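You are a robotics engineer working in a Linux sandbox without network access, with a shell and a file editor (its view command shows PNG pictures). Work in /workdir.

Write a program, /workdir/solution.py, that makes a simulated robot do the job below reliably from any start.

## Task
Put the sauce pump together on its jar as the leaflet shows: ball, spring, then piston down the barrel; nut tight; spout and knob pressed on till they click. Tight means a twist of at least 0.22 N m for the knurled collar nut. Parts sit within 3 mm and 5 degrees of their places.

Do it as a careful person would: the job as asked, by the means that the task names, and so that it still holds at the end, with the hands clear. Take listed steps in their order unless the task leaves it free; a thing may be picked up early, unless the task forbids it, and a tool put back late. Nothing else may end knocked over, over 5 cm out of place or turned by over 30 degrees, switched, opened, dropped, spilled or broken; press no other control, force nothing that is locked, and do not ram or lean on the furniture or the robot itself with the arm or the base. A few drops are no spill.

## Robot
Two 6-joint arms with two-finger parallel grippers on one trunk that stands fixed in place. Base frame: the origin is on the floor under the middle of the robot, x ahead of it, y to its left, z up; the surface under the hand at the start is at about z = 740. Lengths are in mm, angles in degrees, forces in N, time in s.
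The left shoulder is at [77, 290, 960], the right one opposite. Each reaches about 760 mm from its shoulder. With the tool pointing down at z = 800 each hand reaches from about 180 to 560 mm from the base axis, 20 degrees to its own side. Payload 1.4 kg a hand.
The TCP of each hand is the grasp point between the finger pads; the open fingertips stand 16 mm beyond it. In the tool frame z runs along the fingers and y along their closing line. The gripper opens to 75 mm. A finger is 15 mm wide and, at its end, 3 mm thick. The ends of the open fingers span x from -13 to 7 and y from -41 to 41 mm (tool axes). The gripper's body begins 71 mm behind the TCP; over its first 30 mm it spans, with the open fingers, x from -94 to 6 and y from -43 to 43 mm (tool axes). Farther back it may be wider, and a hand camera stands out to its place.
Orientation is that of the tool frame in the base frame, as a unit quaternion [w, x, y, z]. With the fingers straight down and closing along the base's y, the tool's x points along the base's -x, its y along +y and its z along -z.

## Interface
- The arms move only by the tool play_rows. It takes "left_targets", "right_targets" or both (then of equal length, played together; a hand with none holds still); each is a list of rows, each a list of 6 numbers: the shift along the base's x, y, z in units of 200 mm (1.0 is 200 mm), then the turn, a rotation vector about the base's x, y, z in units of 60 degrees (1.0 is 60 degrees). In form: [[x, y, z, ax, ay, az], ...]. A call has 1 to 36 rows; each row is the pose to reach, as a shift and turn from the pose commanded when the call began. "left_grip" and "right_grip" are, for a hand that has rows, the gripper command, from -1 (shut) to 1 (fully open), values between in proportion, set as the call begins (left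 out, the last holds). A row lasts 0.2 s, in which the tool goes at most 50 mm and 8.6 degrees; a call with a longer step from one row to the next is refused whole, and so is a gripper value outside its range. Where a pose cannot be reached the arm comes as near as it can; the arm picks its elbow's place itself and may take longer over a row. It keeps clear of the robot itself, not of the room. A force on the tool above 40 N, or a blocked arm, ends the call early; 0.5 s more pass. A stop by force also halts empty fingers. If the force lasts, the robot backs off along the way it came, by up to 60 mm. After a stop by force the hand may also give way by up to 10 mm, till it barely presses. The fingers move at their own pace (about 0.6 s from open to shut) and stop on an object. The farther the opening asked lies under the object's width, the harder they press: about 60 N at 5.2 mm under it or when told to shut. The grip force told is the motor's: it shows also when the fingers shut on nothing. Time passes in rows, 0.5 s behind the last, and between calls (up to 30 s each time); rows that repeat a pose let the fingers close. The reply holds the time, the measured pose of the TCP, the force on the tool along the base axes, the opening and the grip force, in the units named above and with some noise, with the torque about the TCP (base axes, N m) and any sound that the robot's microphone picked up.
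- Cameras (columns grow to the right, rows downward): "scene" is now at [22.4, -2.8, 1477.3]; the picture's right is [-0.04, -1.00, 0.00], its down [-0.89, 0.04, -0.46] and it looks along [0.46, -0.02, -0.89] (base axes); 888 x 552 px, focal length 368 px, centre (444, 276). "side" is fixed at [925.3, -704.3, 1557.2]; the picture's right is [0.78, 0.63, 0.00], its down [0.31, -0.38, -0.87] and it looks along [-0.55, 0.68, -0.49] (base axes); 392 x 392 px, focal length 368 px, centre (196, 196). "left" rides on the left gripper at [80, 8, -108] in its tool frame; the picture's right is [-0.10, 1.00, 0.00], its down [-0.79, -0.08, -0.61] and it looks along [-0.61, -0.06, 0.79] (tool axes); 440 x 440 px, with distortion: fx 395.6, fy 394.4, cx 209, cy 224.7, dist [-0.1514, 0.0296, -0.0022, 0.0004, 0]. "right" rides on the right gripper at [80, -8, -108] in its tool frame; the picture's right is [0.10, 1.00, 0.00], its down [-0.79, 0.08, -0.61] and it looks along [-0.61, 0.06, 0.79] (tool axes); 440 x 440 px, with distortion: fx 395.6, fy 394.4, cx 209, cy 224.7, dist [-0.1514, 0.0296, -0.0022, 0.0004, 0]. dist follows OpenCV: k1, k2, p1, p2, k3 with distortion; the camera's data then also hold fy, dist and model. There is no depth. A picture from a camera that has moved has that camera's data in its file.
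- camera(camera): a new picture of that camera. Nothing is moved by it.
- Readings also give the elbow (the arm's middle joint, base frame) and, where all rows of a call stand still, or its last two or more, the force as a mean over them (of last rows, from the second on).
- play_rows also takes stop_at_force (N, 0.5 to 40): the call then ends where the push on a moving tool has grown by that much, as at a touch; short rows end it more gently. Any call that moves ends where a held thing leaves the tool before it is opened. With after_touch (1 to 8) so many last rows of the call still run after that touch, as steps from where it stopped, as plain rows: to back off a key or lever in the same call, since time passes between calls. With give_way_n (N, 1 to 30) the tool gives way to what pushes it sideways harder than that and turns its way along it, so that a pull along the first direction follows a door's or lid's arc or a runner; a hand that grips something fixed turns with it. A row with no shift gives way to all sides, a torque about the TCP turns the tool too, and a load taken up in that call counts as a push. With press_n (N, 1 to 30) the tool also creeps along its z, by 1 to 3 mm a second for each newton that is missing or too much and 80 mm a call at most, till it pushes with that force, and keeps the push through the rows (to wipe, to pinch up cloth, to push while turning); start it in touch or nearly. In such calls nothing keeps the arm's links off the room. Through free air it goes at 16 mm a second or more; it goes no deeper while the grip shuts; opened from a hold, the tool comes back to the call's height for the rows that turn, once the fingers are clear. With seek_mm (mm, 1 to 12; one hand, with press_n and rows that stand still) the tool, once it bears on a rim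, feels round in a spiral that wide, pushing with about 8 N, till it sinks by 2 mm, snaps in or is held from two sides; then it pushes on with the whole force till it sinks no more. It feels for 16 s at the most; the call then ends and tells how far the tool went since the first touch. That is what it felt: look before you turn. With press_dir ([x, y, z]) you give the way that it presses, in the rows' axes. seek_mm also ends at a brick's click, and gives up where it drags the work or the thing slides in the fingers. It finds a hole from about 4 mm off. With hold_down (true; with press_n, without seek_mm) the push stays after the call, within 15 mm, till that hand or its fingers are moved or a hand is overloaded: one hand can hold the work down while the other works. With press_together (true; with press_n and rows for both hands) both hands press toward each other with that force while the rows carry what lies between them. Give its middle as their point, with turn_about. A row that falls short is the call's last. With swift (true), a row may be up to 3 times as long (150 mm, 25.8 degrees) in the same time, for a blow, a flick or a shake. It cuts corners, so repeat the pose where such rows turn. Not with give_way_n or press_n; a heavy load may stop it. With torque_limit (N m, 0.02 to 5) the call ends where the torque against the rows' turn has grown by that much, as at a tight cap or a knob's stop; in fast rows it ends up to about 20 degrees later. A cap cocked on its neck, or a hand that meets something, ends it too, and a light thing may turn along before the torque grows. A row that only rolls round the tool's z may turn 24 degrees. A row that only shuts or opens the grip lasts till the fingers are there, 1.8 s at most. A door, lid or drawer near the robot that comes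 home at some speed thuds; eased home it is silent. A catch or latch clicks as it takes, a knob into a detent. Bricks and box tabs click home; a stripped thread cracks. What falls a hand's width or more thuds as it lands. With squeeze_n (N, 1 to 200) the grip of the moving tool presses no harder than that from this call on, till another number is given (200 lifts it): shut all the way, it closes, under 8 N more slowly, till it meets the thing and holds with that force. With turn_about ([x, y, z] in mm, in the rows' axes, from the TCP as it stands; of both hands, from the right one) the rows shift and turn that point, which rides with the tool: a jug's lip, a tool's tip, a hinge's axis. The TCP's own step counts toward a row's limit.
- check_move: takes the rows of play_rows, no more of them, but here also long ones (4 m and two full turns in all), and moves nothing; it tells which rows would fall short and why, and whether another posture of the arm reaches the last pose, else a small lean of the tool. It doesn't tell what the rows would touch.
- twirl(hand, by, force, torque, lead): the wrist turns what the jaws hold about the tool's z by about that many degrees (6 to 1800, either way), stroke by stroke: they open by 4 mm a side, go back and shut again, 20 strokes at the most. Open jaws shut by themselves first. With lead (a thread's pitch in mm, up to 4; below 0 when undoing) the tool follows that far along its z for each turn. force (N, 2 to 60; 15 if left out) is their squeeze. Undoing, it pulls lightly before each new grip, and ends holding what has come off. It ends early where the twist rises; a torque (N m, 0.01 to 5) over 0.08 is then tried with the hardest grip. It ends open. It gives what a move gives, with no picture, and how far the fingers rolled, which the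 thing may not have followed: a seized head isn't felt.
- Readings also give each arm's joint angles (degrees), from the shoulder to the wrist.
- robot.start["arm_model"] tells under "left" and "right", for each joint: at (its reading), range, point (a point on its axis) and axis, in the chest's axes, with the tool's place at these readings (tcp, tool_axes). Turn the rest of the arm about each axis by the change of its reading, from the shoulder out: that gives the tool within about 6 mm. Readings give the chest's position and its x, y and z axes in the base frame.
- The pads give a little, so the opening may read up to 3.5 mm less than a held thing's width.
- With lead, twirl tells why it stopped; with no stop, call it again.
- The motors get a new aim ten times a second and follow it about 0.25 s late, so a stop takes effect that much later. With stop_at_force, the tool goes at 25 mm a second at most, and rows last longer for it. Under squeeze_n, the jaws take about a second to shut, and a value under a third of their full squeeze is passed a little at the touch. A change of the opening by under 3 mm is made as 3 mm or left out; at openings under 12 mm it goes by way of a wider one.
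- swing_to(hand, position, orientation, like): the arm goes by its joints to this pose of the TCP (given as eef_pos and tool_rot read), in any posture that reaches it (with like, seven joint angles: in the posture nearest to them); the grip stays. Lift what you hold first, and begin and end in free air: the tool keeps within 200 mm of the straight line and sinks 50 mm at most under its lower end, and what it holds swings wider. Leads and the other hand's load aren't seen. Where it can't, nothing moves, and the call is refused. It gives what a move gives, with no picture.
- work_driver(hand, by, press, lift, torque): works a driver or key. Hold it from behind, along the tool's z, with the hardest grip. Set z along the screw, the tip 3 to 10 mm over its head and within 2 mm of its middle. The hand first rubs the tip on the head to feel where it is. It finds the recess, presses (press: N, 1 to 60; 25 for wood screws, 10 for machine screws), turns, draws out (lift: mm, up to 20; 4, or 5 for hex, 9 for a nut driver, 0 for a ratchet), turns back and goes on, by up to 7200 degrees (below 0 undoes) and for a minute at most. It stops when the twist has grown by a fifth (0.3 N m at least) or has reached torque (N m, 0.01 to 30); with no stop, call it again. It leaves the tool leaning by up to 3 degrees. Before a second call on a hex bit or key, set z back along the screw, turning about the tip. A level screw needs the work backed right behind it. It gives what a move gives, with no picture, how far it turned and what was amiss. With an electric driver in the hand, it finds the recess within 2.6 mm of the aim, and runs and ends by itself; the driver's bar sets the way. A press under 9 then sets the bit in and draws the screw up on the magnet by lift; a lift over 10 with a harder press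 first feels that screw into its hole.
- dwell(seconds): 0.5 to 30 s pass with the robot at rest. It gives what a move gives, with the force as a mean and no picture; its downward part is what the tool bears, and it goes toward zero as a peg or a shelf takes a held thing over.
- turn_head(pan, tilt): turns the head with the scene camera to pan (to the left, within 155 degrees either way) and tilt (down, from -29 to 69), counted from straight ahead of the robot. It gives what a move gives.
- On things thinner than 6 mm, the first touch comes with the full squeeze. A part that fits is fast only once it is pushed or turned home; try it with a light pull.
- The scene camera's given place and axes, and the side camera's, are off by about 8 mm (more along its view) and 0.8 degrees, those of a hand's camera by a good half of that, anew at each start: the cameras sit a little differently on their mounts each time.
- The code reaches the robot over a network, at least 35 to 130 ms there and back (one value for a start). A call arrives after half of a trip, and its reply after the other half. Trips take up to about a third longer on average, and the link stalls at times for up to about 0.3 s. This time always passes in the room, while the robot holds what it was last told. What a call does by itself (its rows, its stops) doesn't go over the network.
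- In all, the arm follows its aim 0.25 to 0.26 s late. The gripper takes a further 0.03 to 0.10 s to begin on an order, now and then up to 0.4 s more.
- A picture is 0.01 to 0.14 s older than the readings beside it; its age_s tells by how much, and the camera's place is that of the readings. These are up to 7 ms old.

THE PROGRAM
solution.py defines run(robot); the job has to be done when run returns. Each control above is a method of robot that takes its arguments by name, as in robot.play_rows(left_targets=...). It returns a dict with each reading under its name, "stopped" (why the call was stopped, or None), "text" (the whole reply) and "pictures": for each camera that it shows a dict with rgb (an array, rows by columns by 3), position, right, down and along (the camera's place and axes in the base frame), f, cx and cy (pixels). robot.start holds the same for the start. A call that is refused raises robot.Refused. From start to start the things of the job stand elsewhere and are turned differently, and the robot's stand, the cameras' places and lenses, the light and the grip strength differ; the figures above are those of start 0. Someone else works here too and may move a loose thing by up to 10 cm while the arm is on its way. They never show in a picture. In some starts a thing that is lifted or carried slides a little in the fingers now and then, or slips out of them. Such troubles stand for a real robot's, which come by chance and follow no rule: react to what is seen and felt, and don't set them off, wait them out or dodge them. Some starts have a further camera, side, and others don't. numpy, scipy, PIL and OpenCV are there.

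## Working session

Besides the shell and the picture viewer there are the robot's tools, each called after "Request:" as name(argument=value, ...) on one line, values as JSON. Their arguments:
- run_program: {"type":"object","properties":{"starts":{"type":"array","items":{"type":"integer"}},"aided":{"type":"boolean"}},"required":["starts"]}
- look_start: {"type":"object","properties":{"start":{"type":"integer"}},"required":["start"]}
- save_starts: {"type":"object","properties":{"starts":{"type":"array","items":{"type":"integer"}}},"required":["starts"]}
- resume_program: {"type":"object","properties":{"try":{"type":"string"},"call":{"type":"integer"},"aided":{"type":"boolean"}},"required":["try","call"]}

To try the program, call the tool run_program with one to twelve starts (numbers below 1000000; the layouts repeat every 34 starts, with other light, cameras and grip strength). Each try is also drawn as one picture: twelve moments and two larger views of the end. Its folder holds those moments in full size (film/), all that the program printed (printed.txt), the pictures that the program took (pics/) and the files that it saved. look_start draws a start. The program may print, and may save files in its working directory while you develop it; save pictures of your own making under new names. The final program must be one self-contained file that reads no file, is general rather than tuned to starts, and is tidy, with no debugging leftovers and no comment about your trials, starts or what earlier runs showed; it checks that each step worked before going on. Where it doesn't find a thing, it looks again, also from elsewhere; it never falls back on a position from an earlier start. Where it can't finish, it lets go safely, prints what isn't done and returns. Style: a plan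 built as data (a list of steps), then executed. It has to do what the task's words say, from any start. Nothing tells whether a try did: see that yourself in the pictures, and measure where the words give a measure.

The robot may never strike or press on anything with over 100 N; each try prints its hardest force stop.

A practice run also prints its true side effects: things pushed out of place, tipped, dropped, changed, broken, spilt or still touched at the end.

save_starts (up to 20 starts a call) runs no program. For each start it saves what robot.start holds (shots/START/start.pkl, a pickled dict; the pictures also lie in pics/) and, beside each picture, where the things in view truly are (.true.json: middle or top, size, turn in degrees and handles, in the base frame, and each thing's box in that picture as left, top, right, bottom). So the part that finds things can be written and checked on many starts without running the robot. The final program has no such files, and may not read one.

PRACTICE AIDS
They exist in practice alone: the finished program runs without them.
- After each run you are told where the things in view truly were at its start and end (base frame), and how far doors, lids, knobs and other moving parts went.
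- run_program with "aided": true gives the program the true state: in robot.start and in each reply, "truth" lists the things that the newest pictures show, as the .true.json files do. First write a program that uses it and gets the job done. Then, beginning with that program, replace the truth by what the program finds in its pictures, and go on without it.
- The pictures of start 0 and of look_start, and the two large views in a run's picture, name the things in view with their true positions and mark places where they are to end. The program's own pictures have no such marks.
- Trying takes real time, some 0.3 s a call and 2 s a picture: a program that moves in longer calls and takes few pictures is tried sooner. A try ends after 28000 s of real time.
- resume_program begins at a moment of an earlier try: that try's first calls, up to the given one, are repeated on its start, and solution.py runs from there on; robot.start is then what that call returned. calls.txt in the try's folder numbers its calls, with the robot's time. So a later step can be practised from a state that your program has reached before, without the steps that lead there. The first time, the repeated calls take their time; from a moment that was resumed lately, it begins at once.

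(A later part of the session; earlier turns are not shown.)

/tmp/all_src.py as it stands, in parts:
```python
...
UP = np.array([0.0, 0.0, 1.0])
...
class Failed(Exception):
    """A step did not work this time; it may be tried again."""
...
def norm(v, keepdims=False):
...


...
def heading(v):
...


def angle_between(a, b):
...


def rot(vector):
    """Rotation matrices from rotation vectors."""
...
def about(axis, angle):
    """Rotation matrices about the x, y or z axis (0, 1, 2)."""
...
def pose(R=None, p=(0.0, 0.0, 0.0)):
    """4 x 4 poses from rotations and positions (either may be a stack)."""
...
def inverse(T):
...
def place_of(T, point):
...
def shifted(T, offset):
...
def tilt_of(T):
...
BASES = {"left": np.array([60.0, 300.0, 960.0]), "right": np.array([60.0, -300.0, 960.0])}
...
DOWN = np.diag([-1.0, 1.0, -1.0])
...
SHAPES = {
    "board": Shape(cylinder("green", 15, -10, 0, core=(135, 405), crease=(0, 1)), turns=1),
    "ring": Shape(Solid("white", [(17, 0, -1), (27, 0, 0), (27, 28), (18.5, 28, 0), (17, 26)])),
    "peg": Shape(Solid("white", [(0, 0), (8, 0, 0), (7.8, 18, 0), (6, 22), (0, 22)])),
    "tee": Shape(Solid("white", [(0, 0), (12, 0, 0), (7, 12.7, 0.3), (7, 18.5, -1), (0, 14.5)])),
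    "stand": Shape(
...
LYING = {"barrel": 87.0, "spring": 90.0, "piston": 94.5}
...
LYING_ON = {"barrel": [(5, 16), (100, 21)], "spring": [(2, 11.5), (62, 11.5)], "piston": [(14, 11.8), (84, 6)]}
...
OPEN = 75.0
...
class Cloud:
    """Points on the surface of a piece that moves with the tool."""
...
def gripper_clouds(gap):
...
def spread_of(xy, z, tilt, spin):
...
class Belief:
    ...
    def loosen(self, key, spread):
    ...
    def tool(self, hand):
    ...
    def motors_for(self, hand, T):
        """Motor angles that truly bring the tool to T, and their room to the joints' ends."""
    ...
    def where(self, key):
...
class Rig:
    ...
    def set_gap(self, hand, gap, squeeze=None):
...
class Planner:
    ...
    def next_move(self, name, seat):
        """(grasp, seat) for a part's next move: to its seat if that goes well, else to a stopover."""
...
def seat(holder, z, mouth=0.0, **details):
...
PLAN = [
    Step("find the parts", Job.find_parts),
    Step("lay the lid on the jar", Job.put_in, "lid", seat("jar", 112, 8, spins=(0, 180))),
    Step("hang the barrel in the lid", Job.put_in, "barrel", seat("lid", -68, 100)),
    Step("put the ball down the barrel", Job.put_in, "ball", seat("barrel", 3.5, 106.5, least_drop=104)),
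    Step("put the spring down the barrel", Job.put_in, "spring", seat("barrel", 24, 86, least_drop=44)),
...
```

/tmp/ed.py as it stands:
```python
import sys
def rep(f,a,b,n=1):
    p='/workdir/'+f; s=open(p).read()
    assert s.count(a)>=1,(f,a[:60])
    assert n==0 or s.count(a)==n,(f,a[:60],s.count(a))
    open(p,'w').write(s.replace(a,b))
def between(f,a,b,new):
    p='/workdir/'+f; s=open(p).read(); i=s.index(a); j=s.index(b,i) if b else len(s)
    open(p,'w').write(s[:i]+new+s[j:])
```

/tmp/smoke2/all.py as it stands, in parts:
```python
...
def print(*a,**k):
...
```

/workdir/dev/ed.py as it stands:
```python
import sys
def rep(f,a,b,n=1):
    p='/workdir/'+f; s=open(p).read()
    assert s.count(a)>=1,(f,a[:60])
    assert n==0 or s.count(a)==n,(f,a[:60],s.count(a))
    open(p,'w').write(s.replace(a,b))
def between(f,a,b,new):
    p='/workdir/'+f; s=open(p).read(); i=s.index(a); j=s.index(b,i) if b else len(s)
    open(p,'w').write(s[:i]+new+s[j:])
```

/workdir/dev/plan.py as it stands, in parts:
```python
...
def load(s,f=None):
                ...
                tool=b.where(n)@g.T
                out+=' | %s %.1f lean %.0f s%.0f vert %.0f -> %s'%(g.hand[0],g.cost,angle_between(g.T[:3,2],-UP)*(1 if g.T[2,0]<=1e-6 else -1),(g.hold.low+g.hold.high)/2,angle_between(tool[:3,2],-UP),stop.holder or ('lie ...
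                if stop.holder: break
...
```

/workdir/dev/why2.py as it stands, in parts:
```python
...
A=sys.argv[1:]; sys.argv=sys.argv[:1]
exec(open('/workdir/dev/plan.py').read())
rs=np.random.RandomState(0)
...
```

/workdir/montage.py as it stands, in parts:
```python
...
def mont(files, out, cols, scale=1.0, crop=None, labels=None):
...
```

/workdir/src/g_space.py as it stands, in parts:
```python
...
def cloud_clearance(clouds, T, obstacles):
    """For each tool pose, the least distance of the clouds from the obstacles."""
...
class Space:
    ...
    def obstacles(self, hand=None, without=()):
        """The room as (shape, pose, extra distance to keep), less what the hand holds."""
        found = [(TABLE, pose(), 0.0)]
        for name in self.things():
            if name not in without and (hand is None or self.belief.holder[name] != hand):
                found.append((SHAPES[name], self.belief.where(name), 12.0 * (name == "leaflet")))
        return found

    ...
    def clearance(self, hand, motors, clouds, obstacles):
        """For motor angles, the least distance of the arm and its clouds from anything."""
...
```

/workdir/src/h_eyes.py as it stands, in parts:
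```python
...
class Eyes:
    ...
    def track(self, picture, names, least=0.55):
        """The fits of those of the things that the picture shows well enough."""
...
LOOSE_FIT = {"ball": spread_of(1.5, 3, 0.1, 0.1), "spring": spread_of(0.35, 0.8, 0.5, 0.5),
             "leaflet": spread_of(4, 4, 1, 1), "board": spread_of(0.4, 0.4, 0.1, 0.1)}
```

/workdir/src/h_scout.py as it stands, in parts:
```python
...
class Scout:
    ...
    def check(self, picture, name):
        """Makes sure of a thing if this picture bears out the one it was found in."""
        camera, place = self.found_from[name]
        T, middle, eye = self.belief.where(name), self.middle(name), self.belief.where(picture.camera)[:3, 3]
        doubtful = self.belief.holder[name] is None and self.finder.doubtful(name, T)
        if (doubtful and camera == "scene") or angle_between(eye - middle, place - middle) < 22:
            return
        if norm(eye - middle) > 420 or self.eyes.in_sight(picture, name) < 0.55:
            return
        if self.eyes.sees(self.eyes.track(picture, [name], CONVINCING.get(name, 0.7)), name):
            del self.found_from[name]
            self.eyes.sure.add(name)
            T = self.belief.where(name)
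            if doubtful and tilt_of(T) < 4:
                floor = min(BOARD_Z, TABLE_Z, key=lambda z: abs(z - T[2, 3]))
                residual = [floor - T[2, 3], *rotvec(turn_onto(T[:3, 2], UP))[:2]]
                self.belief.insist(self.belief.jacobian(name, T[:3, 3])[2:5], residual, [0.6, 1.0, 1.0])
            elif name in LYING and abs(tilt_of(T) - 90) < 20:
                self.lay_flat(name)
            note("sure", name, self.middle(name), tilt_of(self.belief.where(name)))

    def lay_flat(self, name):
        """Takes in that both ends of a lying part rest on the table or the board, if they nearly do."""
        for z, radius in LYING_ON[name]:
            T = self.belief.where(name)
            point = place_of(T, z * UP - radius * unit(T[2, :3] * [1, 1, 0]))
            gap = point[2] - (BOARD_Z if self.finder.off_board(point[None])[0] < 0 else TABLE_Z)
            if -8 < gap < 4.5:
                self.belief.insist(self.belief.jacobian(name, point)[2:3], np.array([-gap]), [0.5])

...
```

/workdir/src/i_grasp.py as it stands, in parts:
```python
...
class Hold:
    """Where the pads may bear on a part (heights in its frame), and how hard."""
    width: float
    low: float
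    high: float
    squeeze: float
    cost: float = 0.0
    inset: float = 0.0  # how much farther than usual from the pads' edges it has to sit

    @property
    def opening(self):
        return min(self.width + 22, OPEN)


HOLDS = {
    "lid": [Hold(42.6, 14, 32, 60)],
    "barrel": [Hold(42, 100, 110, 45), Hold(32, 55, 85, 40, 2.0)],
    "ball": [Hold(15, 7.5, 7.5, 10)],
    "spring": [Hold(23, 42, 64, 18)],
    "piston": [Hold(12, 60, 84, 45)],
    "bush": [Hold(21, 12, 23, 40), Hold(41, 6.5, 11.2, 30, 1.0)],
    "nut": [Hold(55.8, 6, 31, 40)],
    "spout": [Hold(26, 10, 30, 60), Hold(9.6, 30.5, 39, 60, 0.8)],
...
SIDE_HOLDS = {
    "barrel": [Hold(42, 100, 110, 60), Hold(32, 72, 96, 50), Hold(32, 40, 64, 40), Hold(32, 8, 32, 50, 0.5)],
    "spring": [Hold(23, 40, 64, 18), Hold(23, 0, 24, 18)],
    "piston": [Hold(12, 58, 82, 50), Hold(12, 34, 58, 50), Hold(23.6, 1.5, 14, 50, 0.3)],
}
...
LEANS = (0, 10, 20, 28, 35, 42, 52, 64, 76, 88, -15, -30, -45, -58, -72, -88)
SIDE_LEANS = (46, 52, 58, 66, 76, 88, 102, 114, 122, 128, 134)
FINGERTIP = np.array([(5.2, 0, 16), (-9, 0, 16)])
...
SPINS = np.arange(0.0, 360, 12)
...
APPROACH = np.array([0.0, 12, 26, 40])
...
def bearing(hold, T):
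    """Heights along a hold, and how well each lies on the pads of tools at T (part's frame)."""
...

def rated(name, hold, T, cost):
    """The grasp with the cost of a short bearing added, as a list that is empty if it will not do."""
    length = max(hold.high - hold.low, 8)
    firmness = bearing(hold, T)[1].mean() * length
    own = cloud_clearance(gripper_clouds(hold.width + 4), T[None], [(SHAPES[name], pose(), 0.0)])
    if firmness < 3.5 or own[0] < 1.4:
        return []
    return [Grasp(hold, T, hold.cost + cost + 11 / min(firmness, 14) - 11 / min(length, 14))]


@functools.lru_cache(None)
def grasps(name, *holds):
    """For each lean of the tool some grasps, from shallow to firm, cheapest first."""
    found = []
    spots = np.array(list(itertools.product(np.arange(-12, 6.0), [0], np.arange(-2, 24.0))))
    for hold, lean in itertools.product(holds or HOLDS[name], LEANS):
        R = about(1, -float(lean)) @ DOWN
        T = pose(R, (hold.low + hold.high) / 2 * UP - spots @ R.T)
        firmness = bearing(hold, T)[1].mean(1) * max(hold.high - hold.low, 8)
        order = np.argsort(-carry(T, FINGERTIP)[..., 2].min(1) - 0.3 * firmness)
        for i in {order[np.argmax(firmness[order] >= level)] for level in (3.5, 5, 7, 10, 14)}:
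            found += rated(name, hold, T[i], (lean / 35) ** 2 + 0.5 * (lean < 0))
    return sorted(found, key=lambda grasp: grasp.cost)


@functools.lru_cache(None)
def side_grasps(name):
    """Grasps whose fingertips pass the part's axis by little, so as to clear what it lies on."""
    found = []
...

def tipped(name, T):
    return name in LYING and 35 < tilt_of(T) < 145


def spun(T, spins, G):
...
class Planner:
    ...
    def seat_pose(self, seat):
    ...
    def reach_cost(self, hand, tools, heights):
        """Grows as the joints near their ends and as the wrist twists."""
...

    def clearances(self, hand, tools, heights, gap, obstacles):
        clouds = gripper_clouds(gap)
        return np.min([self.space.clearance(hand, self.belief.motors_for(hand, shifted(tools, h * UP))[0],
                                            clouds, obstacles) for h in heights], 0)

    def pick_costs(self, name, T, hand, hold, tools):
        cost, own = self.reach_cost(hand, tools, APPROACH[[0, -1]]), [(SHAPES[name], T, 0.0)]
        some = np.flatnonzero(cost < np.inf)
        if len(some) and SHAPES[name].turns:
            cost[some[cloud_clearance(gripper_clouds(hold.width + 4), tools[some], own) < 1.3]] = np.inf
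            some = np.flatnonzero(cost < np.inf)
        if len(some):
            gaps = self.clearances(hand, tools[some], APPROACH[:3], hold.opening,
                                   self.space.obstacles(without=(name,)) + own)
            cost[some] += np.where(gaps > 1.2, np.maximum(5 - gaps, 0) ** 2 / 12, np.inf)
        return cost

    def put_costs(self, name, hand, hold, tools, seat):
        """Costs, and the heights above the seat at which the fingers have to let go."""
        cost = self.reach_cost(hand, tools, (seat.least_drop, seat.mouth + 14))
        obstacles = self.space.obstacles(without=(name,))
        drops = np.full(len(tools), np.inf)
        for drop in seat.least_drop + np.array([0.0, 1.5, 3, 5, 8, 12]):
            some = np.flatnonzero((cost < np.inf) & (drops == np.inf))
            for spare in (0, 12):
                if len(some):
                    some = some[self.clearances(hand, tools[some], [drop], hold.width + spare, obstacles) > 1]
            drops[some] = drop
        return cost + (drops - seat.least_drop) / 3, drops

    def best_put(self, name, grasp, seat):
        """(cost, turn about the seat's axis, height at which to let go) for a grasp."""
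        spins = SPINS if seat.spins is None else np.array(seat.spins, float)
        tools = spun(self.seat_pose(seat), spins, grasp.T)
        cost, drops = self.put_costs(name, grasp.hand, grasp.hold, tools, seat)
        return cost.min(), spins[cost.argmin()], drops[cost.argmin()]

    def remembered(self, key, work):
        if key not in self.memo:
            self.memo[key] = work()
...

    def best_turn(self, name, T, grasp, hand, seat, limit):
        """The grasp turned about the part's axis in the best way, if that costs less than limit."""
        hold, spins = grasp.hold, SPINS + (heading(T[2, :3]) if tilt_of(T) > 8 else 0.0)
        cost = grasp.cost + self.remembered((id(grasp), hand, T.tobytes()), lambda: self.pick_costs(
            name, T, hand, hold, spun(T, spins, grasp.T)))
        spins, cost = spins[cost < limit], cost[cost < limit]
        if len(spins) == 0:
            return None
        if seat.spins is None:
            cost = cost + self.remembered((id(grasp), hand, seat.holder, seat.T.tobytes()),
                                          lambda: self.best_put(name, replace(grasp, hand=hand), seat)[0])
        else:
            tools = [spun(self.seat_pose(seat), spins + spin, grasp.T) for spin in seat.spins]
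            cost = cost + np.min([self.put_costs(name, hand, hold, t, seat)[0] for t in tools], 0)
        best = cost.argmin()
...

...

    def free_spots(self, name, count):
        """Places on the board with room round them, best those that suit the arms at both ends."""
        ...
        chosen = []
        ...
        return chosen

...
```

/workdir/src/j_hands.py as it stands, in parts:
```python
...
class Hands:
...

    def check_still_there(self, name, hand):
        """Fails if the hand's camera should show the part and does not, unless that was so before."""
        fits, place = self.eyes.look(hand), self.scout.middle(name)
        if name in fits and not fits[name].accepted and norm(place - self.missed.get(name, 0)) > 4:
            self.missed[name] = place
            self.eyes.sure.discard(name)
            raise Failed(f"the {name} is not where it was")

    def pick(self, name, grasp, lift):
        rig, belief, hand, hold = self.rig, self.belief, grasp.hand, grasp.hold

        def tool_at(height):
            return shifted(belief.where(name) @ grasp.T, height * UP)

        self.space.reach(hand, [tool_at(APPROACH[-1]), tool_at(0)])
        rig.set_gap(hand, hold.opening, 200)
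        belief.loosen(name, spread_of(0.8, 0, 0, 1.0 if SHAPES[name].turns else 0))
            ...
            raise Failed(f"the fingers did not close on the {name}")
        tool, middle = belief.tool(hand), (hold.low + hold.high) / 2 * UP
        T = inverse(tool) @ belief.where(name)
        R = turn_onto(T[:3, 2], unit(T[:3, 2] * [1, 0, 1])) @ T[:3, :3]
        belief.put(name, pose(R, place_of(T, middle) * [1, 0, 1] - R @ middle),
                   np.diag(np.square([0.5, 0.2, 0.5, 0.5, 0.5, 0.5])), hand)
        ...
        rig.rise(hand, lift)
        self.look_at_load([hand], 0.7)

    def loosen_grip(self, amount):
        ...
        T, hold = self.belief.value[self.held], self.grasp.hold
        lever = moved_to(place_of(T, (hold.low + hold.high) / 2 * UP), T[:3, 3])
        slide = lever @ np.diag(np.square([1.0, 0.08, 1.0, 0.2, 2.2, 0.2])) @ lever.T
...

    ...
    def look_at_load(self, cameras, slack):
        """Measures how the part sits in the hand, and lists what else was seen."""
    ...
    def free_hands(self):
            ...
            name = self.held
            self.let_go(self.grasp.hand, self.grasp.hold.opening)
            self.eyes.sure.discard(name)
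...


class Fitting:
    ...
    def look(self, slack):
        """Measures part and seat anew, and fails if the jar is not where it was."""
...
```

```bash
cd /workdir && python3 - <<'EOF'
from montage import mont
import glob
fs=['runs/024_start13/o01%d_left.jpg'%i for i in (4,5,6)]+['runs/025_start7/o0%d_left.jpg'%i for i in (50,57)]+['runs/025_start33/o0%d_%s.jpg'%i for i in ((63,'right'),(65,'left'),(70,'right'),(72,'left'))]
mont(fs,'v/a.png',3,0.62)
EOF
cat src/d_vision.py | sed -n 130,322p
```

```text
    def shows(self, uv, depth):
        ij = np.clip(np.rint(uv).astype(int), 0, self.size - 1)
        inside = np.all((uv >= 3) & (uv < self.size - 4), -1)
        return inside & (self.clear[ij[..., 1], ij[..., 0]] > depth)

    def block(self, corners, grow):
        """Marks what lies behind a convex piece of the robot (corners in the camera's frame)."""
        if corners[:, 2].min() < 10:
            return
        uv = self.project((corners[:, None] + corners).reshape(-1, 3) / 2)
        hull = cv2.convexHull(np.rint(np.clip(uv, -3e3, 3e3)).astype(np.int32))
        mask = cv2.fillConvexPoly(np.zeros(self.clear.shape, np.uint8), hull, 1)
        v, u = np.nonzero(cv2.polylines(mask, [hull], True, 1, 2 * grow + 1))
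        planes = ConvexHull(corners).equations
        planes = planes[planes[:, 3] > 0]
        slope = self.ray(np.c_[u, v].astype(float), 2) @ planes[:, :3].T
        depth = np.max(planes[:, 3] / np.maximum(-slope, 1e-3), -1, initial=0)
        self.clear[v, u] = np.minimum(self.clear[v, u], np.minimum(depth, corners[:, 2].max()) - 1)


class View:
    """A shape as a picture should show it, at the pose T in the camera's frame."""

    def __init__(self, picture, shape, T, others=()):
        self.picture, self.shape, self.T = picture, shape, T
        self.depth = max(place_of(T, shape.middle)[2], 40.0)
        eye = inverse(T)[:3, 3]
        spacing = min(max(4 * self.depth / picture.focal[0], shape.size / 28), shape.spacing)
        rows = np.vstack([solid.outline(eye, spacing) for solid in shape.solids])
        facing = np.sum(shape.normals * unit(eye - shape.points), -1) > 0.25
        facing = np.flatnonzero(facing)[::max(1, facing.sum() // 120)]
        points = np.vstack([rows[:, :3], shape.points[facing]])
        own = ~shape.hides(points, eye)
        seen = own & (carry(T, points)[:, 2] > 20)
        for other, other_T in others:
            relative = inverse(other_T) @ T
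            some = np.flatnonzero(seen)
            seen[some] = ~other.hides(carry(relative, points[some]), place_of(relative, eye), -0.6)
        self.whole = rows[own[:len(rows)], 9].sum() + 1e-6
        self.rows, self.skin = rows[seen[:len(rows)]], facing[seen[len(rows):]]
        self.wiry = shape.solids[0].colour == "wire"

    def edges(self):
        return self.picture.wire(self.depth)[1] if self.wiry else self.picture.edges

    def colour(self, name):
        return self.picture.wire(self.depth)[0] if name == "wire" else self.picture.colours[name]

    def lines(self, T):
        """Camera-frame points, pixels and outward pixel normals of the edges at pose T."""
        points = carry(T, self.rows[:, :3])
        uv = self.picture.project(points)
        along, outward = [self.picture.project(points + 0.2 * self.rows[:, k:k + 3] @ T[:3, :3].T) - uv
                          for k in (3, 6)]
        normals = unit(along[:, ::-1] * [1, -1])
        return points, uv, normals * np.where(np.sum(normals * outward, -1) < 0, -1, 1)[:, None]

    def share(self):
        """How much of the outline is in sight."""
        points, uv, _ = self.lines(self.T)
        return self.rows[self.picture.shows(uv, points[:, 2]), 9].sum() / self.whole

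    def scores(self, shifts, T=None):
        """How well edges and colours agree (0 to 1 each) for pixel shifts of the model."""
        T, picture = self.T if T is None else T, self.picture
        shifts = np.asarray(shifts, int)

        def mean_of(maps, layers, points, weights):
            ij = np.rint(picture.project(points)).astype(int)[None] + shifts[:, None]
            shown = picture.shows(ij, points[:, 2]) * weights
            ij = np.clip(ij, 0, picture.size - 1)
            total = (maps[layers, ij[..., 1], ij[..., 0]] * shown).sum(1)
            missing = 0.25 * (weights.sum() - shown.sum(1)) + 1
            return (total + 0.1 * missing) / (shown.sum(1) + missing)

        points, uv, normals = self.lines(T)
        step = 1 if len(shifts) == 1 else max(1, len(uv) // 110)
        layers = np.rint(heading(normals) / 22.5).astype(int) % 8
        edge = mean_of(self.edges().oriented(), layers[::step], points[::step], self.rows[::step, 9])
        if len(self.skin) == 0:
            return edge, 0 * edge
        names, layers = np.unique(self.shape.colours[self.skin], return_inverse=True)
        inner = carry(T, self.shape.points[self.skin])
        weights = np.array([COLOUR_WEIGHT.get(name, 1.0) for name in names])[layers]
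        colour = mean_of(np.stack([self.colour(n) for n in names]), layers, inner, weights)
        return edge, colour

    def jacobian(self, T):
        """Pixels along the edges' normals for each unit of a nudge to T."""
        points, uv, normals = self.lines(T)
        scaled = normals * self.picture.focal / points[:, 2:]
        pull = np.c_[scaled, -np.sum(scaled * points[:, :2], -1) / points[:, 2]]
        return np.c_[pull, np.cross(points - T[:3, 3], pull) * RAD], uv, normals


COLOUR_WEIGHT = {"steel": 0.35}


@dataclass
class Fit:
    T: np.ndarray            # the pose found, in the camera's frame
    information: np.ndarray  # what the edges tell about a nudge to it
    matched: float           # share of the edges in sight that were found
    colour: float
    surprise: float          # squared Mahalanobis distance from the expected pose
    share: float
    accepted: bool = False

    @property
    def merit(self):
        return self.matched + 0.6 * self.colour - 0.006 * self.surprise


def refine(view, T, expected, spread, widths):
    """Moves the model from T onto the nearest edges, held by the prior (expected, spread)."""
    stiffness = np.zeros((7, 7))
    stiffness[:6, :6] = np.linalg.inv(spread)
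    stiffness[6, 6] = 1 / (0.8 if view.wiry else 0.3) ** 2
    swell, offsets = 0.0, np.arange(-9, 9.1, 0.5)
    for width in widths:
        J, uv, normals = view.jacobian(T)
        J = np.c_[J, view.rows[:, 10]]
        across, strength = view.edges().profiles(uv, normals, offsets)
        left, middle, right = across[:, :-2], across[:, 1:-1], across[:, 2:]
        peak = (middle > left) & (middle >= right)
        places = offsets[1:-1] + 0.25 * (right - left) / np.maximum(2 * middle - left - right, 1e-6) * peak
        quality = peak * strength[:, 1:-1] ** 2
        base = view.rows[:, 9] * view.picture.shows(uv, carry(T, view.rows[:, :3])[:, 2])
        scale = min(1.0, 45 / max(base.sum(), 1)) / (1.0 if view.wiry else 0.55) ** 2
        off = np.r_[difference(T, expected), swell]
        step = np.zeros(7)
        for _ in range(4):
            misses = places - (J @ step + swell * J[:, 6])[:, None]
            odds = quality * np.exp(-0.5 * (misses / width) ** 2)
            found = odds.sum(1) / (odds.sum(1) + 0.04)
            miss = (odds * misses).sum(1) / (odds.sum(1) + 1e-9)
            weighted = J.T * base * found * scale
            step += np.linalg.solve(weighted @ J + stiffness, weighted @ miss - stiffness @ (off + step))
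        T, swell = nudged(T, step[:6]), swell + step[6]
    full = weighted @ J
    information = full[:6, :6] - np.outer(full[:6, 6], full[6, :6]) / (full[6, 6] + stiffness[6, 6])
    off = difference(T, expected)
    return Fit(T, information, float(base @ found / (base.sum() + 2)),
               float(view.scores([[0, 0]], T)[1][0]), float(off @ stiffness[:6, :6] @ off),
               float(base.sum() / view.whole))


def fit_shape(picture, shape, expected, spread, others=()):
    """Finds a shape near its expected pose (camera frame); None if too little is in sight."""
    view = View(picture, shape, expected, others)
    if len(view.rows) < 10:
        return None
    uv = view.lines(expected)[1]
    anchor = view.rows[np.all((uv > -30) & (uv < picture.size + 30), -1), :3]
    if len(anchor) < 10:
        return None
    # The prior splits into what shifts the whole outline and what changes its form.
    centre = place_of(expected, anchor.mean(0))
    to_pixels = np.c_[np.eye(2), -centre[:2] / centre[2]] * picture.focal[0] / centre[2]
    S = to_pixels @ np.c_[np.eye(3), -skew(centre - expected[:3, 3]) * RAD]
    shift_spread = S @ spread @ S.T
    lift = spread @ S.T @ np.linalg.inv(shift_spread)
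    rest = spread - lift @ S @ spread
    J = view.jacobian(expected)[0]
    blur = np.sqrt(np.mean(np.sum(J @ rest * J, -1)))
    sigma = np.minimum(np.sqrt(np.diag(shift_spread)), 35)
    stride = 1 if sigma.max() < 4 else 2
    shifts = np.array(list(itertools.product(
        *[stride * np.arange(-n, n + 1) for n in (3.3 * sigma / stride + 2).astype(int)])))
    unlikely = np.sum(shifts @ np.linalg.inv(shift_spread + np.eye(2)) * shifts, -1)
    shifts, unlikely = shifts[unlikely < 14], unlikely[unlikely < 14]
    values, vectors = np.linalg.eigh(rest)
    draws = np.random.RandomState(0).randn(int(np.clip(3 * (blur - 1), 0, 14)), 6)
    draws = draws * np.sqrt(np.maximum(values, 0)) @ vectors.T
    starts = []
    for draw in np.vstack([np.zeros(6), draws]):
        edge, colour = view.scores(shifts, nudged(expected, draw))
        score = edge + 0.5 * colour - 0.004 * unlikely
        for _ in range(1 if len(draws) else 2):
            best = score.argmax()
            starts.append((score[best], nudged(expected, draw + lift @ shifts[best])))
            score = np.where(norm(shifts - shifts[best]) < 4, -1, score)
    starts.sort(key=lambda start: -start[0])
    starts = [T for score, T in starts[:5] if score > starts[0][0] - 0.12]
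    widths = (3.5, 2.5, 1.6, 1.0) if blur > 1.2 else (1.6, 1.0)
    best = max((refine(view, T, expected, spread, widths) for T in starts), key=lambda fit: fit.merit)
    view = View(picture, shape, best.T, others)
    if len(view.rows) < 10:
        return None
    return refine(view, best.T, expected, spread, (1.2, 0.9, 0.8))
```

View /workdir/v/a.png

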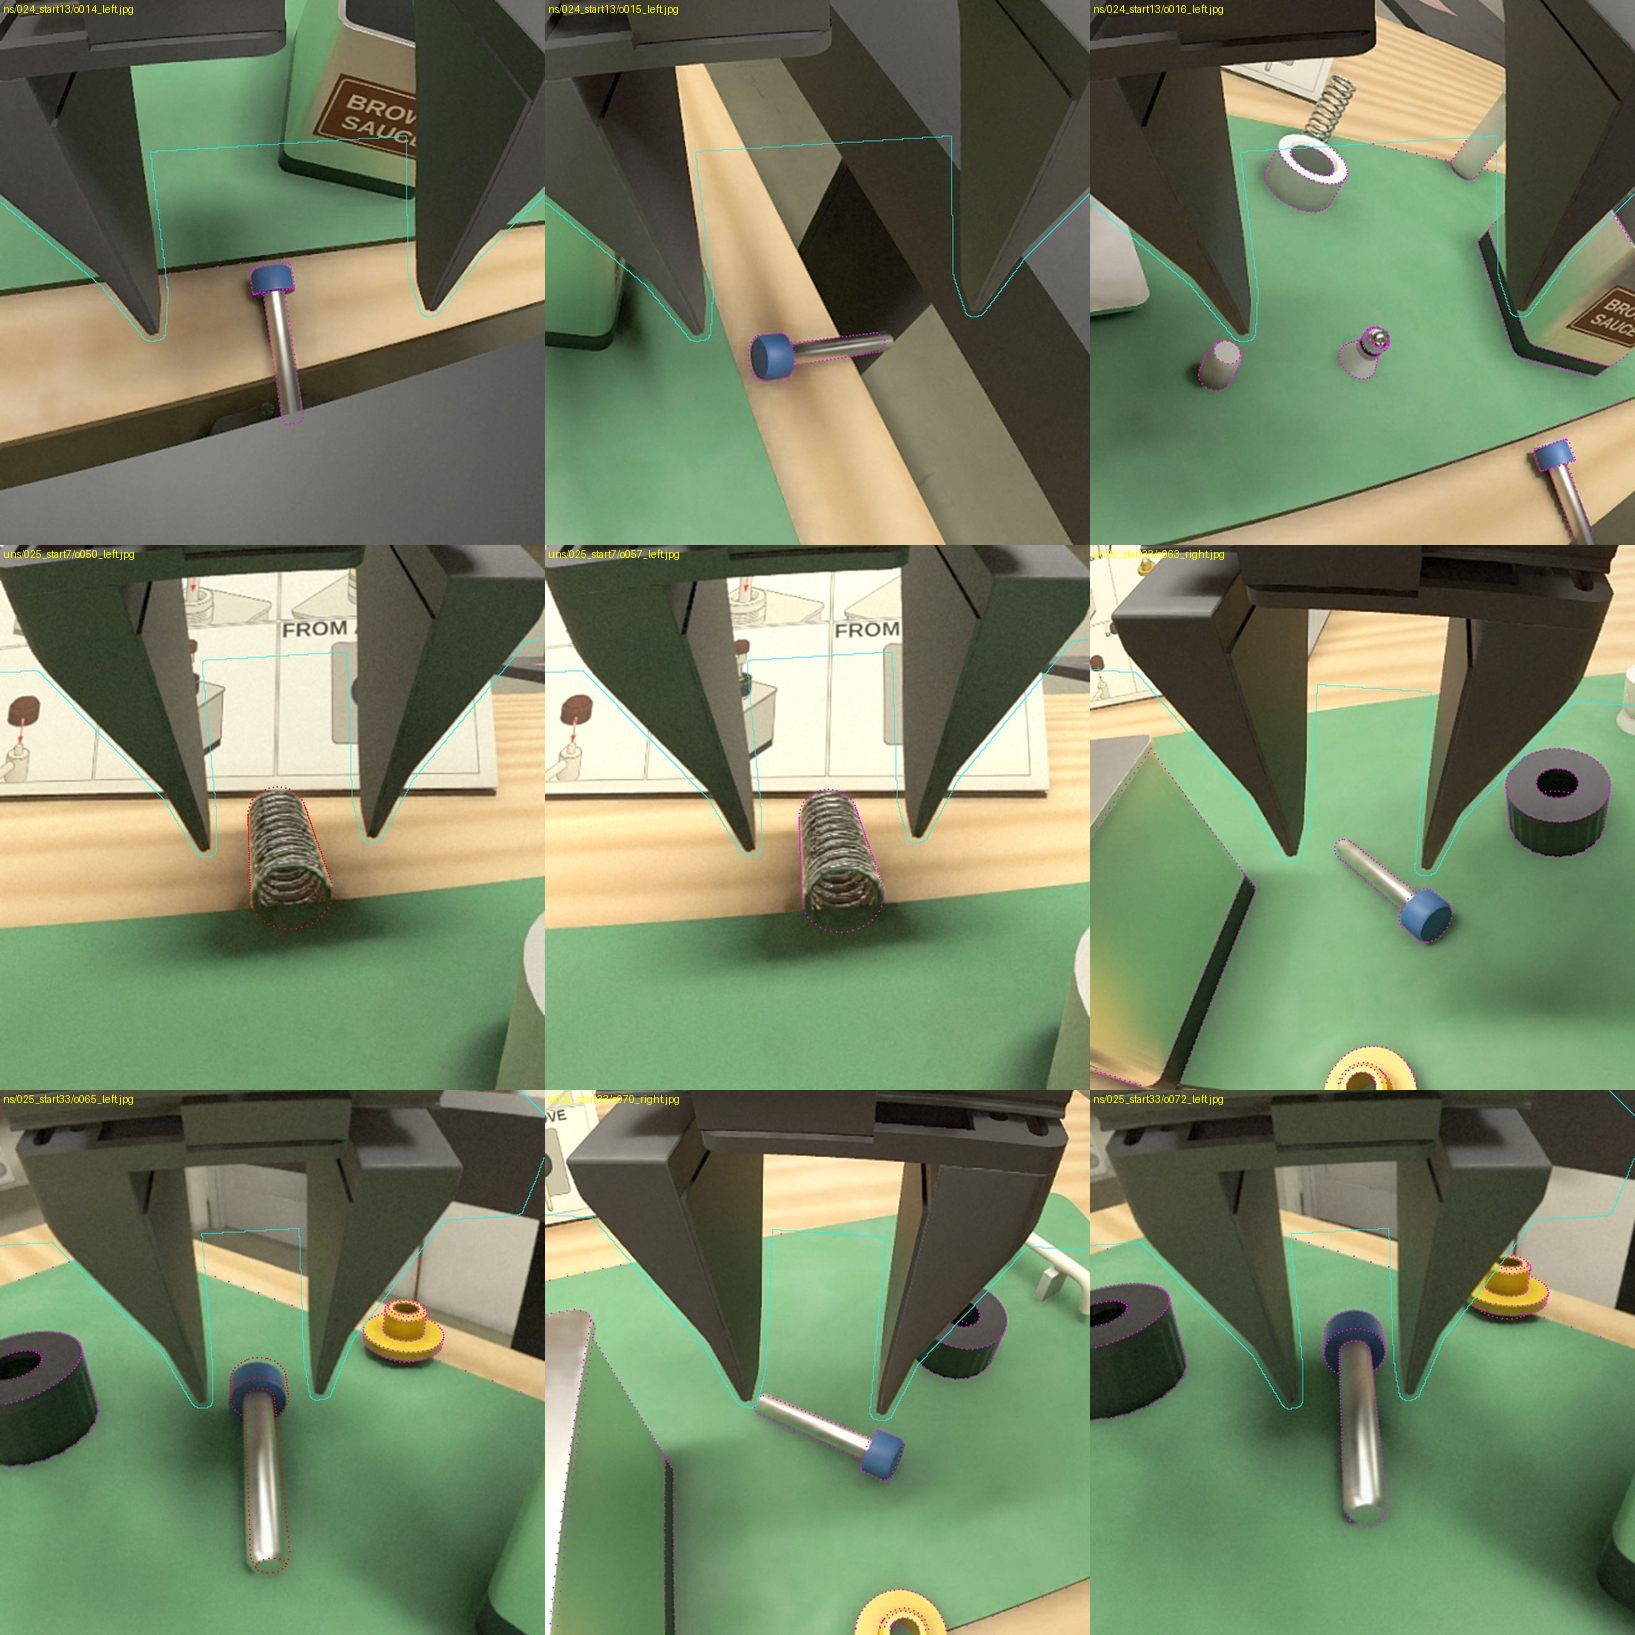

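```bash
cd /workdir && python3 - <<'EOF'
exec(open('dev/ed.py').read())
f='src/i_grasp.py'
rep(f,'''    @property
    def opening(self):
        return min(self.width + 22, OPEN)
''','''    @property
    def middle(self):
        return (self.low + self.high) / 2 * UP
''')
rep(f,'''    "piston": [Hold(12, 58, 82, 50), Hold(12, 34, 58, 50), Hold(23.6, 1.5, 14, 50, 0.3)],''',
'''    "piston": [Hold(12, 58, 82, 50), Hold(12, 30, 54, 50), Hold(23.6, 1.5, 14, 50, 0.3)],''')
rep(f,'SIDE_LEANS = (46, 52, 58, 66, 76, 88, 102, 114, 122, 128, 134)',
'''SIDE_LEANS = (40, 46, 52, 58, 66, 76, 88, 102, 110, 117, 123, 129, 135, 140, 145)
SIDE_SPINS = np.array([0.0, 5, -5, 10, -10, 15, -15, 21, -21, 28, -28, 45, -45, 70, -70])
SWINGS = (0, 18, -18, 35, -35)''')
rep(f,'''    cost: float
    hand: str = None

''','''    cost: float
    spare: float = 22.0  # how much wider than the part the fingers open
    swing: float = 0.0   # how far the closing fingers swing a lying part round
    hand: str = None

    @property
    def opening(self):
        return min(self.hold.width + self.spare + 0.45 * abs(self.swing), OPEN)

    @property
    def ready(self):
        """The tool's pose in the part's frame before the fingers close."""
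        R = rot(self.swing * np.cross(self.T[:3, 1], UP))
        return pose(R, self.hold.middle - R @ self.hold.middle) @ self.T

''')
rep(f,'def rated(name, hold, T, cost):','def rated(name, hold, T, cost, least=3.5):')
rep(f,'if firmness < 3.5 or','if firmness < least or')
rep(f,'T = pose(R, (hold.low + hold.high) / 2 * UP - spots @ R.T)','T = pose(R, hold.middle - spots @ R.T)')
between(f,'@functools.lru_cache(None)\ndef side_grasps','def tipped','''@functools.lru_cache(None)
def side_grasps(name):
    """For each hold and lean, grasps whose fingertips pass the part's axis by little, cheapest first."""
    families = []
    for hold, lean, flip in itertools.product(SIDE_HOLDS[name], SIDE_LEANS, (0.0, 180.0)):
        R, family = about(1, float(lean)) @ about(2, flip) @ DOWN, []
        for depth in (4.0, 5.2, 6.5, 8.5):
            T = pose(R, [-depth - np.min(FINGERTIP @ R[0]), 0, 0])
            heights, weights = bearing(Hold(0, -40, 40, 0), T)
            T = shifted(T, hold.middle - heights @ weights / weights.sum() * UP)
            family += [replace(grasp, cost=grasp.cost + abs(swing) / 12, spare=15, swing=swing)
                       for grasp in rated(name, hold, T, 1 + ((lean - 90) / 60) ** 2, 1.6) for swing in SWINGS]
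        if family:
            families.append(sorted(family, key=lambda grasp: grasp.cost))
    return sorted(families, key=lambda family: family[0].cost)


''')
between(f,'    def clearances(','    def put_costs','''    def clearances(self, hand, tools, heights, gap, obstacles):
        """The least distance of an arm from things, its tool being at these heights over each pose."""
        clouds = gripper_clouds(gap)
        best = cloud_clearance(clouds[:2] + clouds[7:], shifted(tools, heights[0] * UP), obstacles)
        for h in heights:
            some = best > 0
            if some.any():
                motors = self.belief.motors_for(hand, shifted(tools[some], h * UP))[0]
                best[some] = np.minimum(best[some], self.space.clearance(hand, motors, clouds, obstacles))
        return best

    def pick_costs(self, name, T, hand, grasp, spins):
        """What it costs to take the part at T with the grasp turned about its axis."""
        tools, others = spun(T, spins, grasp.ready), self.space.obstacles(without=(name,))
        cost, own = self.reach_cost(hand, tools, APPROACH[[0, -1]]), [(SHAPES[name], T, 0.0)]
        some = np.flatnonzero(cost < np.inf)
        if len(some) and SHAPES[name].turns:
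            cost[some[cloud_clearance(gripper_clouds(grasp.hold.width + 4), tools[some], own) < 1.3]] = np.inf
            some = np.flatnonzero(cost < np.inf)
        if len(some):
            gaps = self.clearances(hand, tools[some], APPROACH[:3], grasp.opening, others + own)
            cost[some] += np.where(gaps > 1.2, np.maximum(5 - gaps, 0) ** 2 / 12, np.inf)
            some = np.flatnonzero(cost < np.inf)
        if len(some) and grasp.swing:
            swung = tools[some] @ inverse(grasp.T)
            cost[some[cloud_clearance([Cloud(SHAPES[name].points)], swung, others[1:]) < -1]] = np.inf
        return grasp.cost + cost

    def side_pick(self, name, T, hand, family):
        """The best of a family of grasps for a tipped part, turned about its axis, or None."""
        best, spins = None, SIDE_SPINS + heading(T[2, :3])
        for grasp in family:
            if best is None or grasp.cost + 0.3 < best.cost:
                cost = self.pick_costs(name, T, hand, grasp, spins)
                if cost.min() < (best.cost if best else np.inf):
                    best = replace(grasp, T=spun(pose(), spins[cost.argmin()], grasp.T), cost=cost.min(), hand=hand)
        return best

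''')
between(f,'    def best_turn(','    def free_spots','''    def from_above(self, name, T, grasp, hand, seat, limit):
        """The grasp turned about an upright part in the way that suits both ends best, or None."""
        spins = SPINS + (heading(T[2, :3]) if tilt_of(T) > 8 else 0.0)
        cost = self.remembered((id(grasp), hand, T.tobytes()),
                               lambda: self.pick_costs(name, T, hand, grasp, spins))
        spins, cost = spins[cost < limit], cost[cost < limit]
        if len(spins) == 0:
            return None
        if seat.spins is None:
            cost = cost + self.remembered((id(grasp), hand, seat.holder, seat.T.tobytes()),
                                          lambda: self.best_put(name, replace(grasp, hand=hand), seat)[0])
        else:
            tools = [spun(self.seat_pose(seat), spins + spin, grasp.T) for spin in seat.spins]
            cost = cost + np.min([self.put_costs(name, hand, grasp.hold, t, seat)[0] for t in tools], 0)
        return replace(grasp, T=spun(pose(), spins[cost.argmin()], grasp.T), cost=cost.min(), hand=hand)

    def from_the_side(self, name, T, family, hand, seat, limit):
        """The grasp of a family that suits a tipped part best, with the cost of both ends, or None."""
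        put = self.remembered((id(family), hand, seat.holder, seat.T.tobytes()),
                              lambda: self.best_put(name, replace(family[0], hand=hand), seat)[0])
        if family[0].cost + put >= limit:
            return None
        grasp = self.remembered((id(family), hand, T.tobytes()), lambda: self.side_pick(name, T, hand, family))
        return grasp and replace(grasp, cost=grasp.cost + self.best_put(name, grasp, seat)[0])

    def choose(self, name, T, seat, limit):
        """The best grasp for taking a part from the pose T to a seat, or None."""
        best = None
        take, kinds = (self.from_the_side, side_grasps(name)) if tipped(name, T) else (self.from_above, grasps(name))
        for kind, hand in itertools.product(kinds, BASES):
            if (kind[0] if tipped(name, T) else kind).cost + 0.2 >= limit:
                break
            grasp = take(name, T, kind, hand, seat, limit)
            if grasp and grasp.cost < limit:
                best, limit = grasp, grasp.cost
        return best

''')
f='src/j_hands.py'
rep(f,'shifted(belief.where(name) @ grasp.T, height * UP)','shifted(belief.where(name) @ grasp.ready, height * UP)')
rep(f,'rig.set_gap(hand, hold.opening, 200)','rig.set_gap(hand, grasp.opening, 200)')
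rep(f,'self.grasp.hold.opening','self.grasp.opening')
rep(f,'''        tool, middle = belief.tool(hand), (hold.low + hold.high) / 2 * UP
        T = inverse(tool) @ belief.where(name)''','''        T = inverse(belief.tool(hand)) @ belief.where(name)''')
rep(f,'place_of(T, middle) * [1, 0, 1] - R @ middle','place_of(T, hold.middle) * [1, 0, 1] - R @ hold.middle')
rep(f,'place_of(T, (hold.low + hold.high) / 2 * UP)','place_of(T, hold.middle)')
rep(f,'self.look_at_load([hand], 0.7)','self.look_at_load([hand], 0.7 + abs(grasp.swing) / 15)')
rep('src/g_space.py','12.0 * (name == "leaflet")','9.0 * (name == "leaflet")')
rep('dev/plan.py',"-> %s'%(","sw %.0f -> %s'%(")
rep('dev/plan.py',"angle_between(tool[:3,2],-UP),","angle_between(tool[:3,2],-UP),g.swing,")
EOF
(python3 dev/plan.py 13 16 7 11 33 > v/w1.txt &  python3 dev/plan.py 32 30 18 > v/w2.txt; wait); cat v/w1.txt v/w2.txt
```

```text
Still running in the background as job /tmp/bash_jobs.1000/f88130efc813 (pid 6592).
```

```bash
cd /workdir && cat v/w1.txt v/w2.txt; kill -- -$(cat /tmp/bash_jobs.1000/f88130efc813/pid); cat > dev/prof.py <<'EOF'
import sys,cProfile,pstats,signal
A=sys.argv[1:]; sys.argv=sys.argv[:1]
exec(open('/workdir/dev/plan.py').read())
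s,n=A[0].split(':'); job=load(int(s)); st=[x for x in PLAN if x.part==n][0]
def stop(*a): raise KeyboardInterrupt
signal.signal(signal.SIGALRM,stop); signal.alarm(60)
p=cProfile.Profile(); p.enable()
try: print(job.planner.next_move(n,st.seat)[0].cost)
except KeyboardInterrupt: pass
p.disable(); pstats.Stats(p).sort_stats('cumtime').print_stats(24)
EOF
python3 dev/prof.py 16:piston | cut -c1-130 | tail -30
```

```text
S13 piston [203. 147. 749.] tilt 100 dir 175: | l 5.1 lean -110 s8 vert 11 sw 35 -> lie180[428. 471.] | l 3.2 lean -76 s42 vert 18 sw 0 -> barrel 150s
S13 nut [ 262. -337.  764.] tilt 16 dir -95: | r 0.5 lean 20 s18 vert 12 sw 0 -> lid 0s
S16 piston [598.  -8. 749.] tilt 95 dir -1: | r 7.4 lean 129 s42 vert 34 sw -35 -> lie135[317. -36.] | r 1.8 lean 88 s42 vert 7 sw 0 -> barrel 234s
S16 knob [ 301. -317.  756.] tilt 24 dir -113: | r 2.1 lean 35 s8 vert 16 sw 0 -> spout 1s
S7 spring [578. 346. 751.] tilt 90 dir -1: | l 3.2 lean -58 s52 vert 32 sw 0 -> barrel 17s
S11 barrel [665. 114. 759.] tilt 87 dir 4: | l 2.3 lean 123 s52 vert 37 sw 0 -> lie90[419. 331.] | l 4.6 lean 88 s105 vert 1 sw 0 -> lid 125s
S11 knob [ 405. -424.  757.] tilt 30 dir -88: | r 1.3 lean 20 s8 vert 14 sw 0 -> spout 0s
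S32 piston [610. 187. 749.] tilt 98 dir -1: | l 8.0 lean 117 s8 vert 28 sw 0 -> lie90[394. 420.] | l 1.7 lean 88 s42 vert 7 sw 0 -> barrel 159s
S32 bush [231. 202. 756.] tilt 31 dir 180: | l 4.0 lean -45 s18 vert 16 sw 0 -> barrel 2s
S32 knob [ 266. -329.  756.] tilt 22 dir -90: | r 1.9 lean 35 s8 vert 13 sw 0 -> spout 1s
S30 piston [712. -85. 749.] tilt 95 dir -1: | r 5.0 lean 140 s8 vert 45 sw -18 -> lie-45[345. -42.] | r 1.7 lean 88 s42 vert 7 sw 0 -> barrel 198s
S18 spring [682.  74. 751.] tilt 89 dir 3: | l 4.8 lean -46 s52 vert 45 sw 0 -> barrel 41s
S18 piston [ 711. -276.  749.] tilt 95 dir 8: | r 3.0 lean 135 s8 vert 40 sw 0 -> lie-90[ 430. -428.] | r 1.9 lean 76 s42 vert 18 sw 0 -> barrel 33s
   Ordered by: cumulative time
   List reduced from 183 to 24 due to restriction <24>

   ncalls  tottime  percall  cumtime  percall filename:lineno(function)
        1    0.000    0.000   60.000   60.000 /tmp/all_src.py:2318(next_move)
        1    0.000    0.000   60.000   60.000 /tmp/all_src.py:2303(best_way)
        8    0.008    0.001   59.993    7.499 /tmp/all_src.py:2263(choose)
     1182    0.010    0.000   59.255    0.050 /tmp/all_src.py:2254(from_the_side)
     1530    0.009    0.000   58.735    0.038 /tmp/all_src.py:2233(remembered)
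     1185    0.018    0.000   49.505    0.042 /tmp/all_src.py:2226(best_put)
     1185    0.163    0.000   49.380    0.042 /tmp/all_src.py:2213(put_costs)
     1182    0.007    0.000   49.041    0.041 /tmp/all_src.py:2257(<lambda>)
     4163    0.187    0.000   48.166    0.012 /tmp/all_src.py:2175(clearances)
    11043    4.932    0.000   31.528    0.003 /tmp/all_src.py:1251(cloud_clearance)
     3259    0.503    0.000   30.674    0.009 /tmp/all_src.py:1299(clearance)
   185532    0.647    0.000   17.960    0.000 /tmp/all_src.py:415(distance)
   285029   12.448    0.000   15.155    0.000 /tmp/all_src.py:257(distance)
    10701    0.173    0.000   11.398    0.001 /tmp/all_src.py:1029(motors_for)
      133    0.001    0.000    9.679    0.073 /tmp/all_src.py:2260(<lambda>)
      133    0.025    0.000    9.679    0.073 /tmp/all_src.py:2203(side_pick)
     2536    0.079    0.000    9.640    0.004 /tmp/all_src.py:2186(pick_costs)
    13960    0.144    0.000    9.287    0.001 /tmp/all_src.py:1013(joint_error)
    13960    1.131    0.000    9.143    0.001 /tmp/all_src.py:190(gravity_torques)
     3721    0.244    0.000    8.921    0.002 /tmp/all_src.py:2167(reach_cost)
   345456    1.642    0.000    4.273    0.000 /tmp/all_src.py:86(pose)
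   673637    3.900    0.000    3.900    0.000 {method 'reduce' of 'numpy.ufunc' objects}
```

```bash
cd /workdir && python3 - <<'EOF'
exec(open('dev/ed.py').read())
f='src/i_grasp.py'
between(f,'        put = self.remembered((id(family), hand, seat.holder','    def choose','''        grasp = self.remembered((id(family), hand, T.tobytes()), lambda: self.side_pick(name, T, hand, family))
        if grasp is None or grasp.cost >= limit:
            return None
        return replace(grasp, cost=grasp.cost + self.best_put(name, grasp, seat)[0])

''')
rep(f,'cost=grasp.cost + abs(swing) / 12,','cost=grasp.cost + abs(swing) * swing_cost,')
rep(f,'''        for depth in (4.0, 5.2''','''        swing_cost = 0.08 if hold.high - hold.low > 20 else 0.25  # a short piece may wedge instead
        for depth in (4.0, 5.2''')
f='src/j_hands.py'
between(f,'    def check_still_there','    def pick(','''    def check_still_there(self, name, hand):
        """Fails if the hand's camera should show the part and does not, unless that was so before."""
        fit, place = self.eyes.look(hand).get(name), self.scout.middle(name)
        if fit and not fit.accepted:
            self.belief.loosen(name, spread_of(2, 1, 1.5, 3 if SHAPES[name].turns or name in LYING else 0))
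            fit = self.eyes.track(self.eyes.picture, [name], 0.48).get(name)
        if fit and not fit.accepted and norm(place - self.missed.get(name, 0)) > 4:
            self.missed[name] = place
            self.eyes.sure.discard(name)
            raise Failed(f"the {name} is not where it was")
        self.scout.lay_flat(name)

''')
f='src/h_scout.py'
rep(f,'''            elif name in LYING and abs(tilt_of(T) - 90) < 20:
                self.lay_flat(name)
''','''            self.lay_flat(name)
''')
rep(f,'''        for z, radius in LYING_ON[name]:
''','''        lying = abs(tilt_of(self.belief.where(name)) - 90) < 20
        for z, radius in LYING_ON.get(name, ()) if lying else ():
''')
rep('src/h_eyes.py','''             "leaflet": spread_of(4, 4, 1, 1),''','''             "piston": spread_of(0.15, 0.4, 0.35, 0.35),
             "leaflet": spread_of(4, 4, 1, 1),''')
EOF
(python3 dev/plan.py 13 16 5 9 > v/w1.txt &  python3 dev/plan.py 32 30 22 26 > v/w2.txt; wait); cat v/w1.txt v/w2.txt
```

```text
S13 piston [203. 147. 749.] tilt 100 dir 175: | l 8.5 lean -110 s8 vert 23 sw 18 -> lie180[428. 471.] | l 3.2 lean -76 s42 vert 18 sw 0 -> barrel 148s
S13 nut [ 262. -337.  764.] tilt 16 dir -95: | r 0.5 lean 20 s18 vert 12 sw 0 -> lid 0s
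S16 piston [598.  -8. 749.] tilt 95 dir -1: | r 7.2 lean 129 s42 vert 34 sw -35 -> lie135[317. -36.] | r 1.8 lean 88 s42 vert 7 sw 0 -> barrel 38s
S16 knob [ 301. -317.  756.] tilt 24 dir -113: | r 2.1 lean 35 s8 vert 16 sw 0 -> spout 1s
S5 piston [531. 168. 776.] tilt 49 dir -1: | l 1.2 lean 76 s42 vert 27 sw 0 -> barrel 1s
S5 bush [180.  34. 756.] tilt 31 dir 179: | l 4.2 lean -45 s18 vert 14 sw 0 -> barrel 3s
S9 spring [270. 307. 752.] tilt 90 dir -5: | l 2.6 lean 88 s52 vert 2 sw 0 -> barrel 22s
S9 knob [ 379. -336.  758.] tilt 30 dir -93: | r 1.4 lean 28 s8 vert 12 sw 0 -> spout 0s
S32 piston [610. 187. 749.] tilt 98 dir -1: | l 8.0 lean 117 s8 vert 28 sw 0 -> lie90[394. 420.] | l 1.7 lean 88 s42 vert 7 sw 0 -> barrel 28s
S32 bush [231. 202. 756.] tilt 31 dir 180: | l 4.0 lean -45 s18 vert 16 sw 0 -> barrel 1s
S32 knob [ 266. -329.  756.] tilt 22 dir -90: | r 1.9 lean 35 s8 vert 13 sw 0 -> spout 1s
S30 piston [712. -85. 749.] tilt 95 dir -1: | r 6.5 lean 135 s8 vert 41 sw 0 -> lie-45[345. -42.] | r 1.7 lean 88 s42 vert 7 sw 0 -> barrel 38s
S22 barrel [ 668. -195.  759.] tilt 87 dir -8: | r 2.0 lean 123 s52 vert 37 sw 0 -> lie90[ 334. -118.] | r 3.9 lean 88 s105 vert 5 sw 0 -> lid 47s
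S22 bush [299. 119. 757.] tilt 36 dir 177: | l 2.5 lean 28 s18 vert 37 sw 0 -> barrel 1s
S26 barrel [616.  29. 759.] tilt 87 dir 9: | l 1.9 lean 123 s84 vert 39 sw 0 -> lie-45[437. 158.] | r 3.9 lean 88 s105 vert 21 sw 0 -> lid 234s
```

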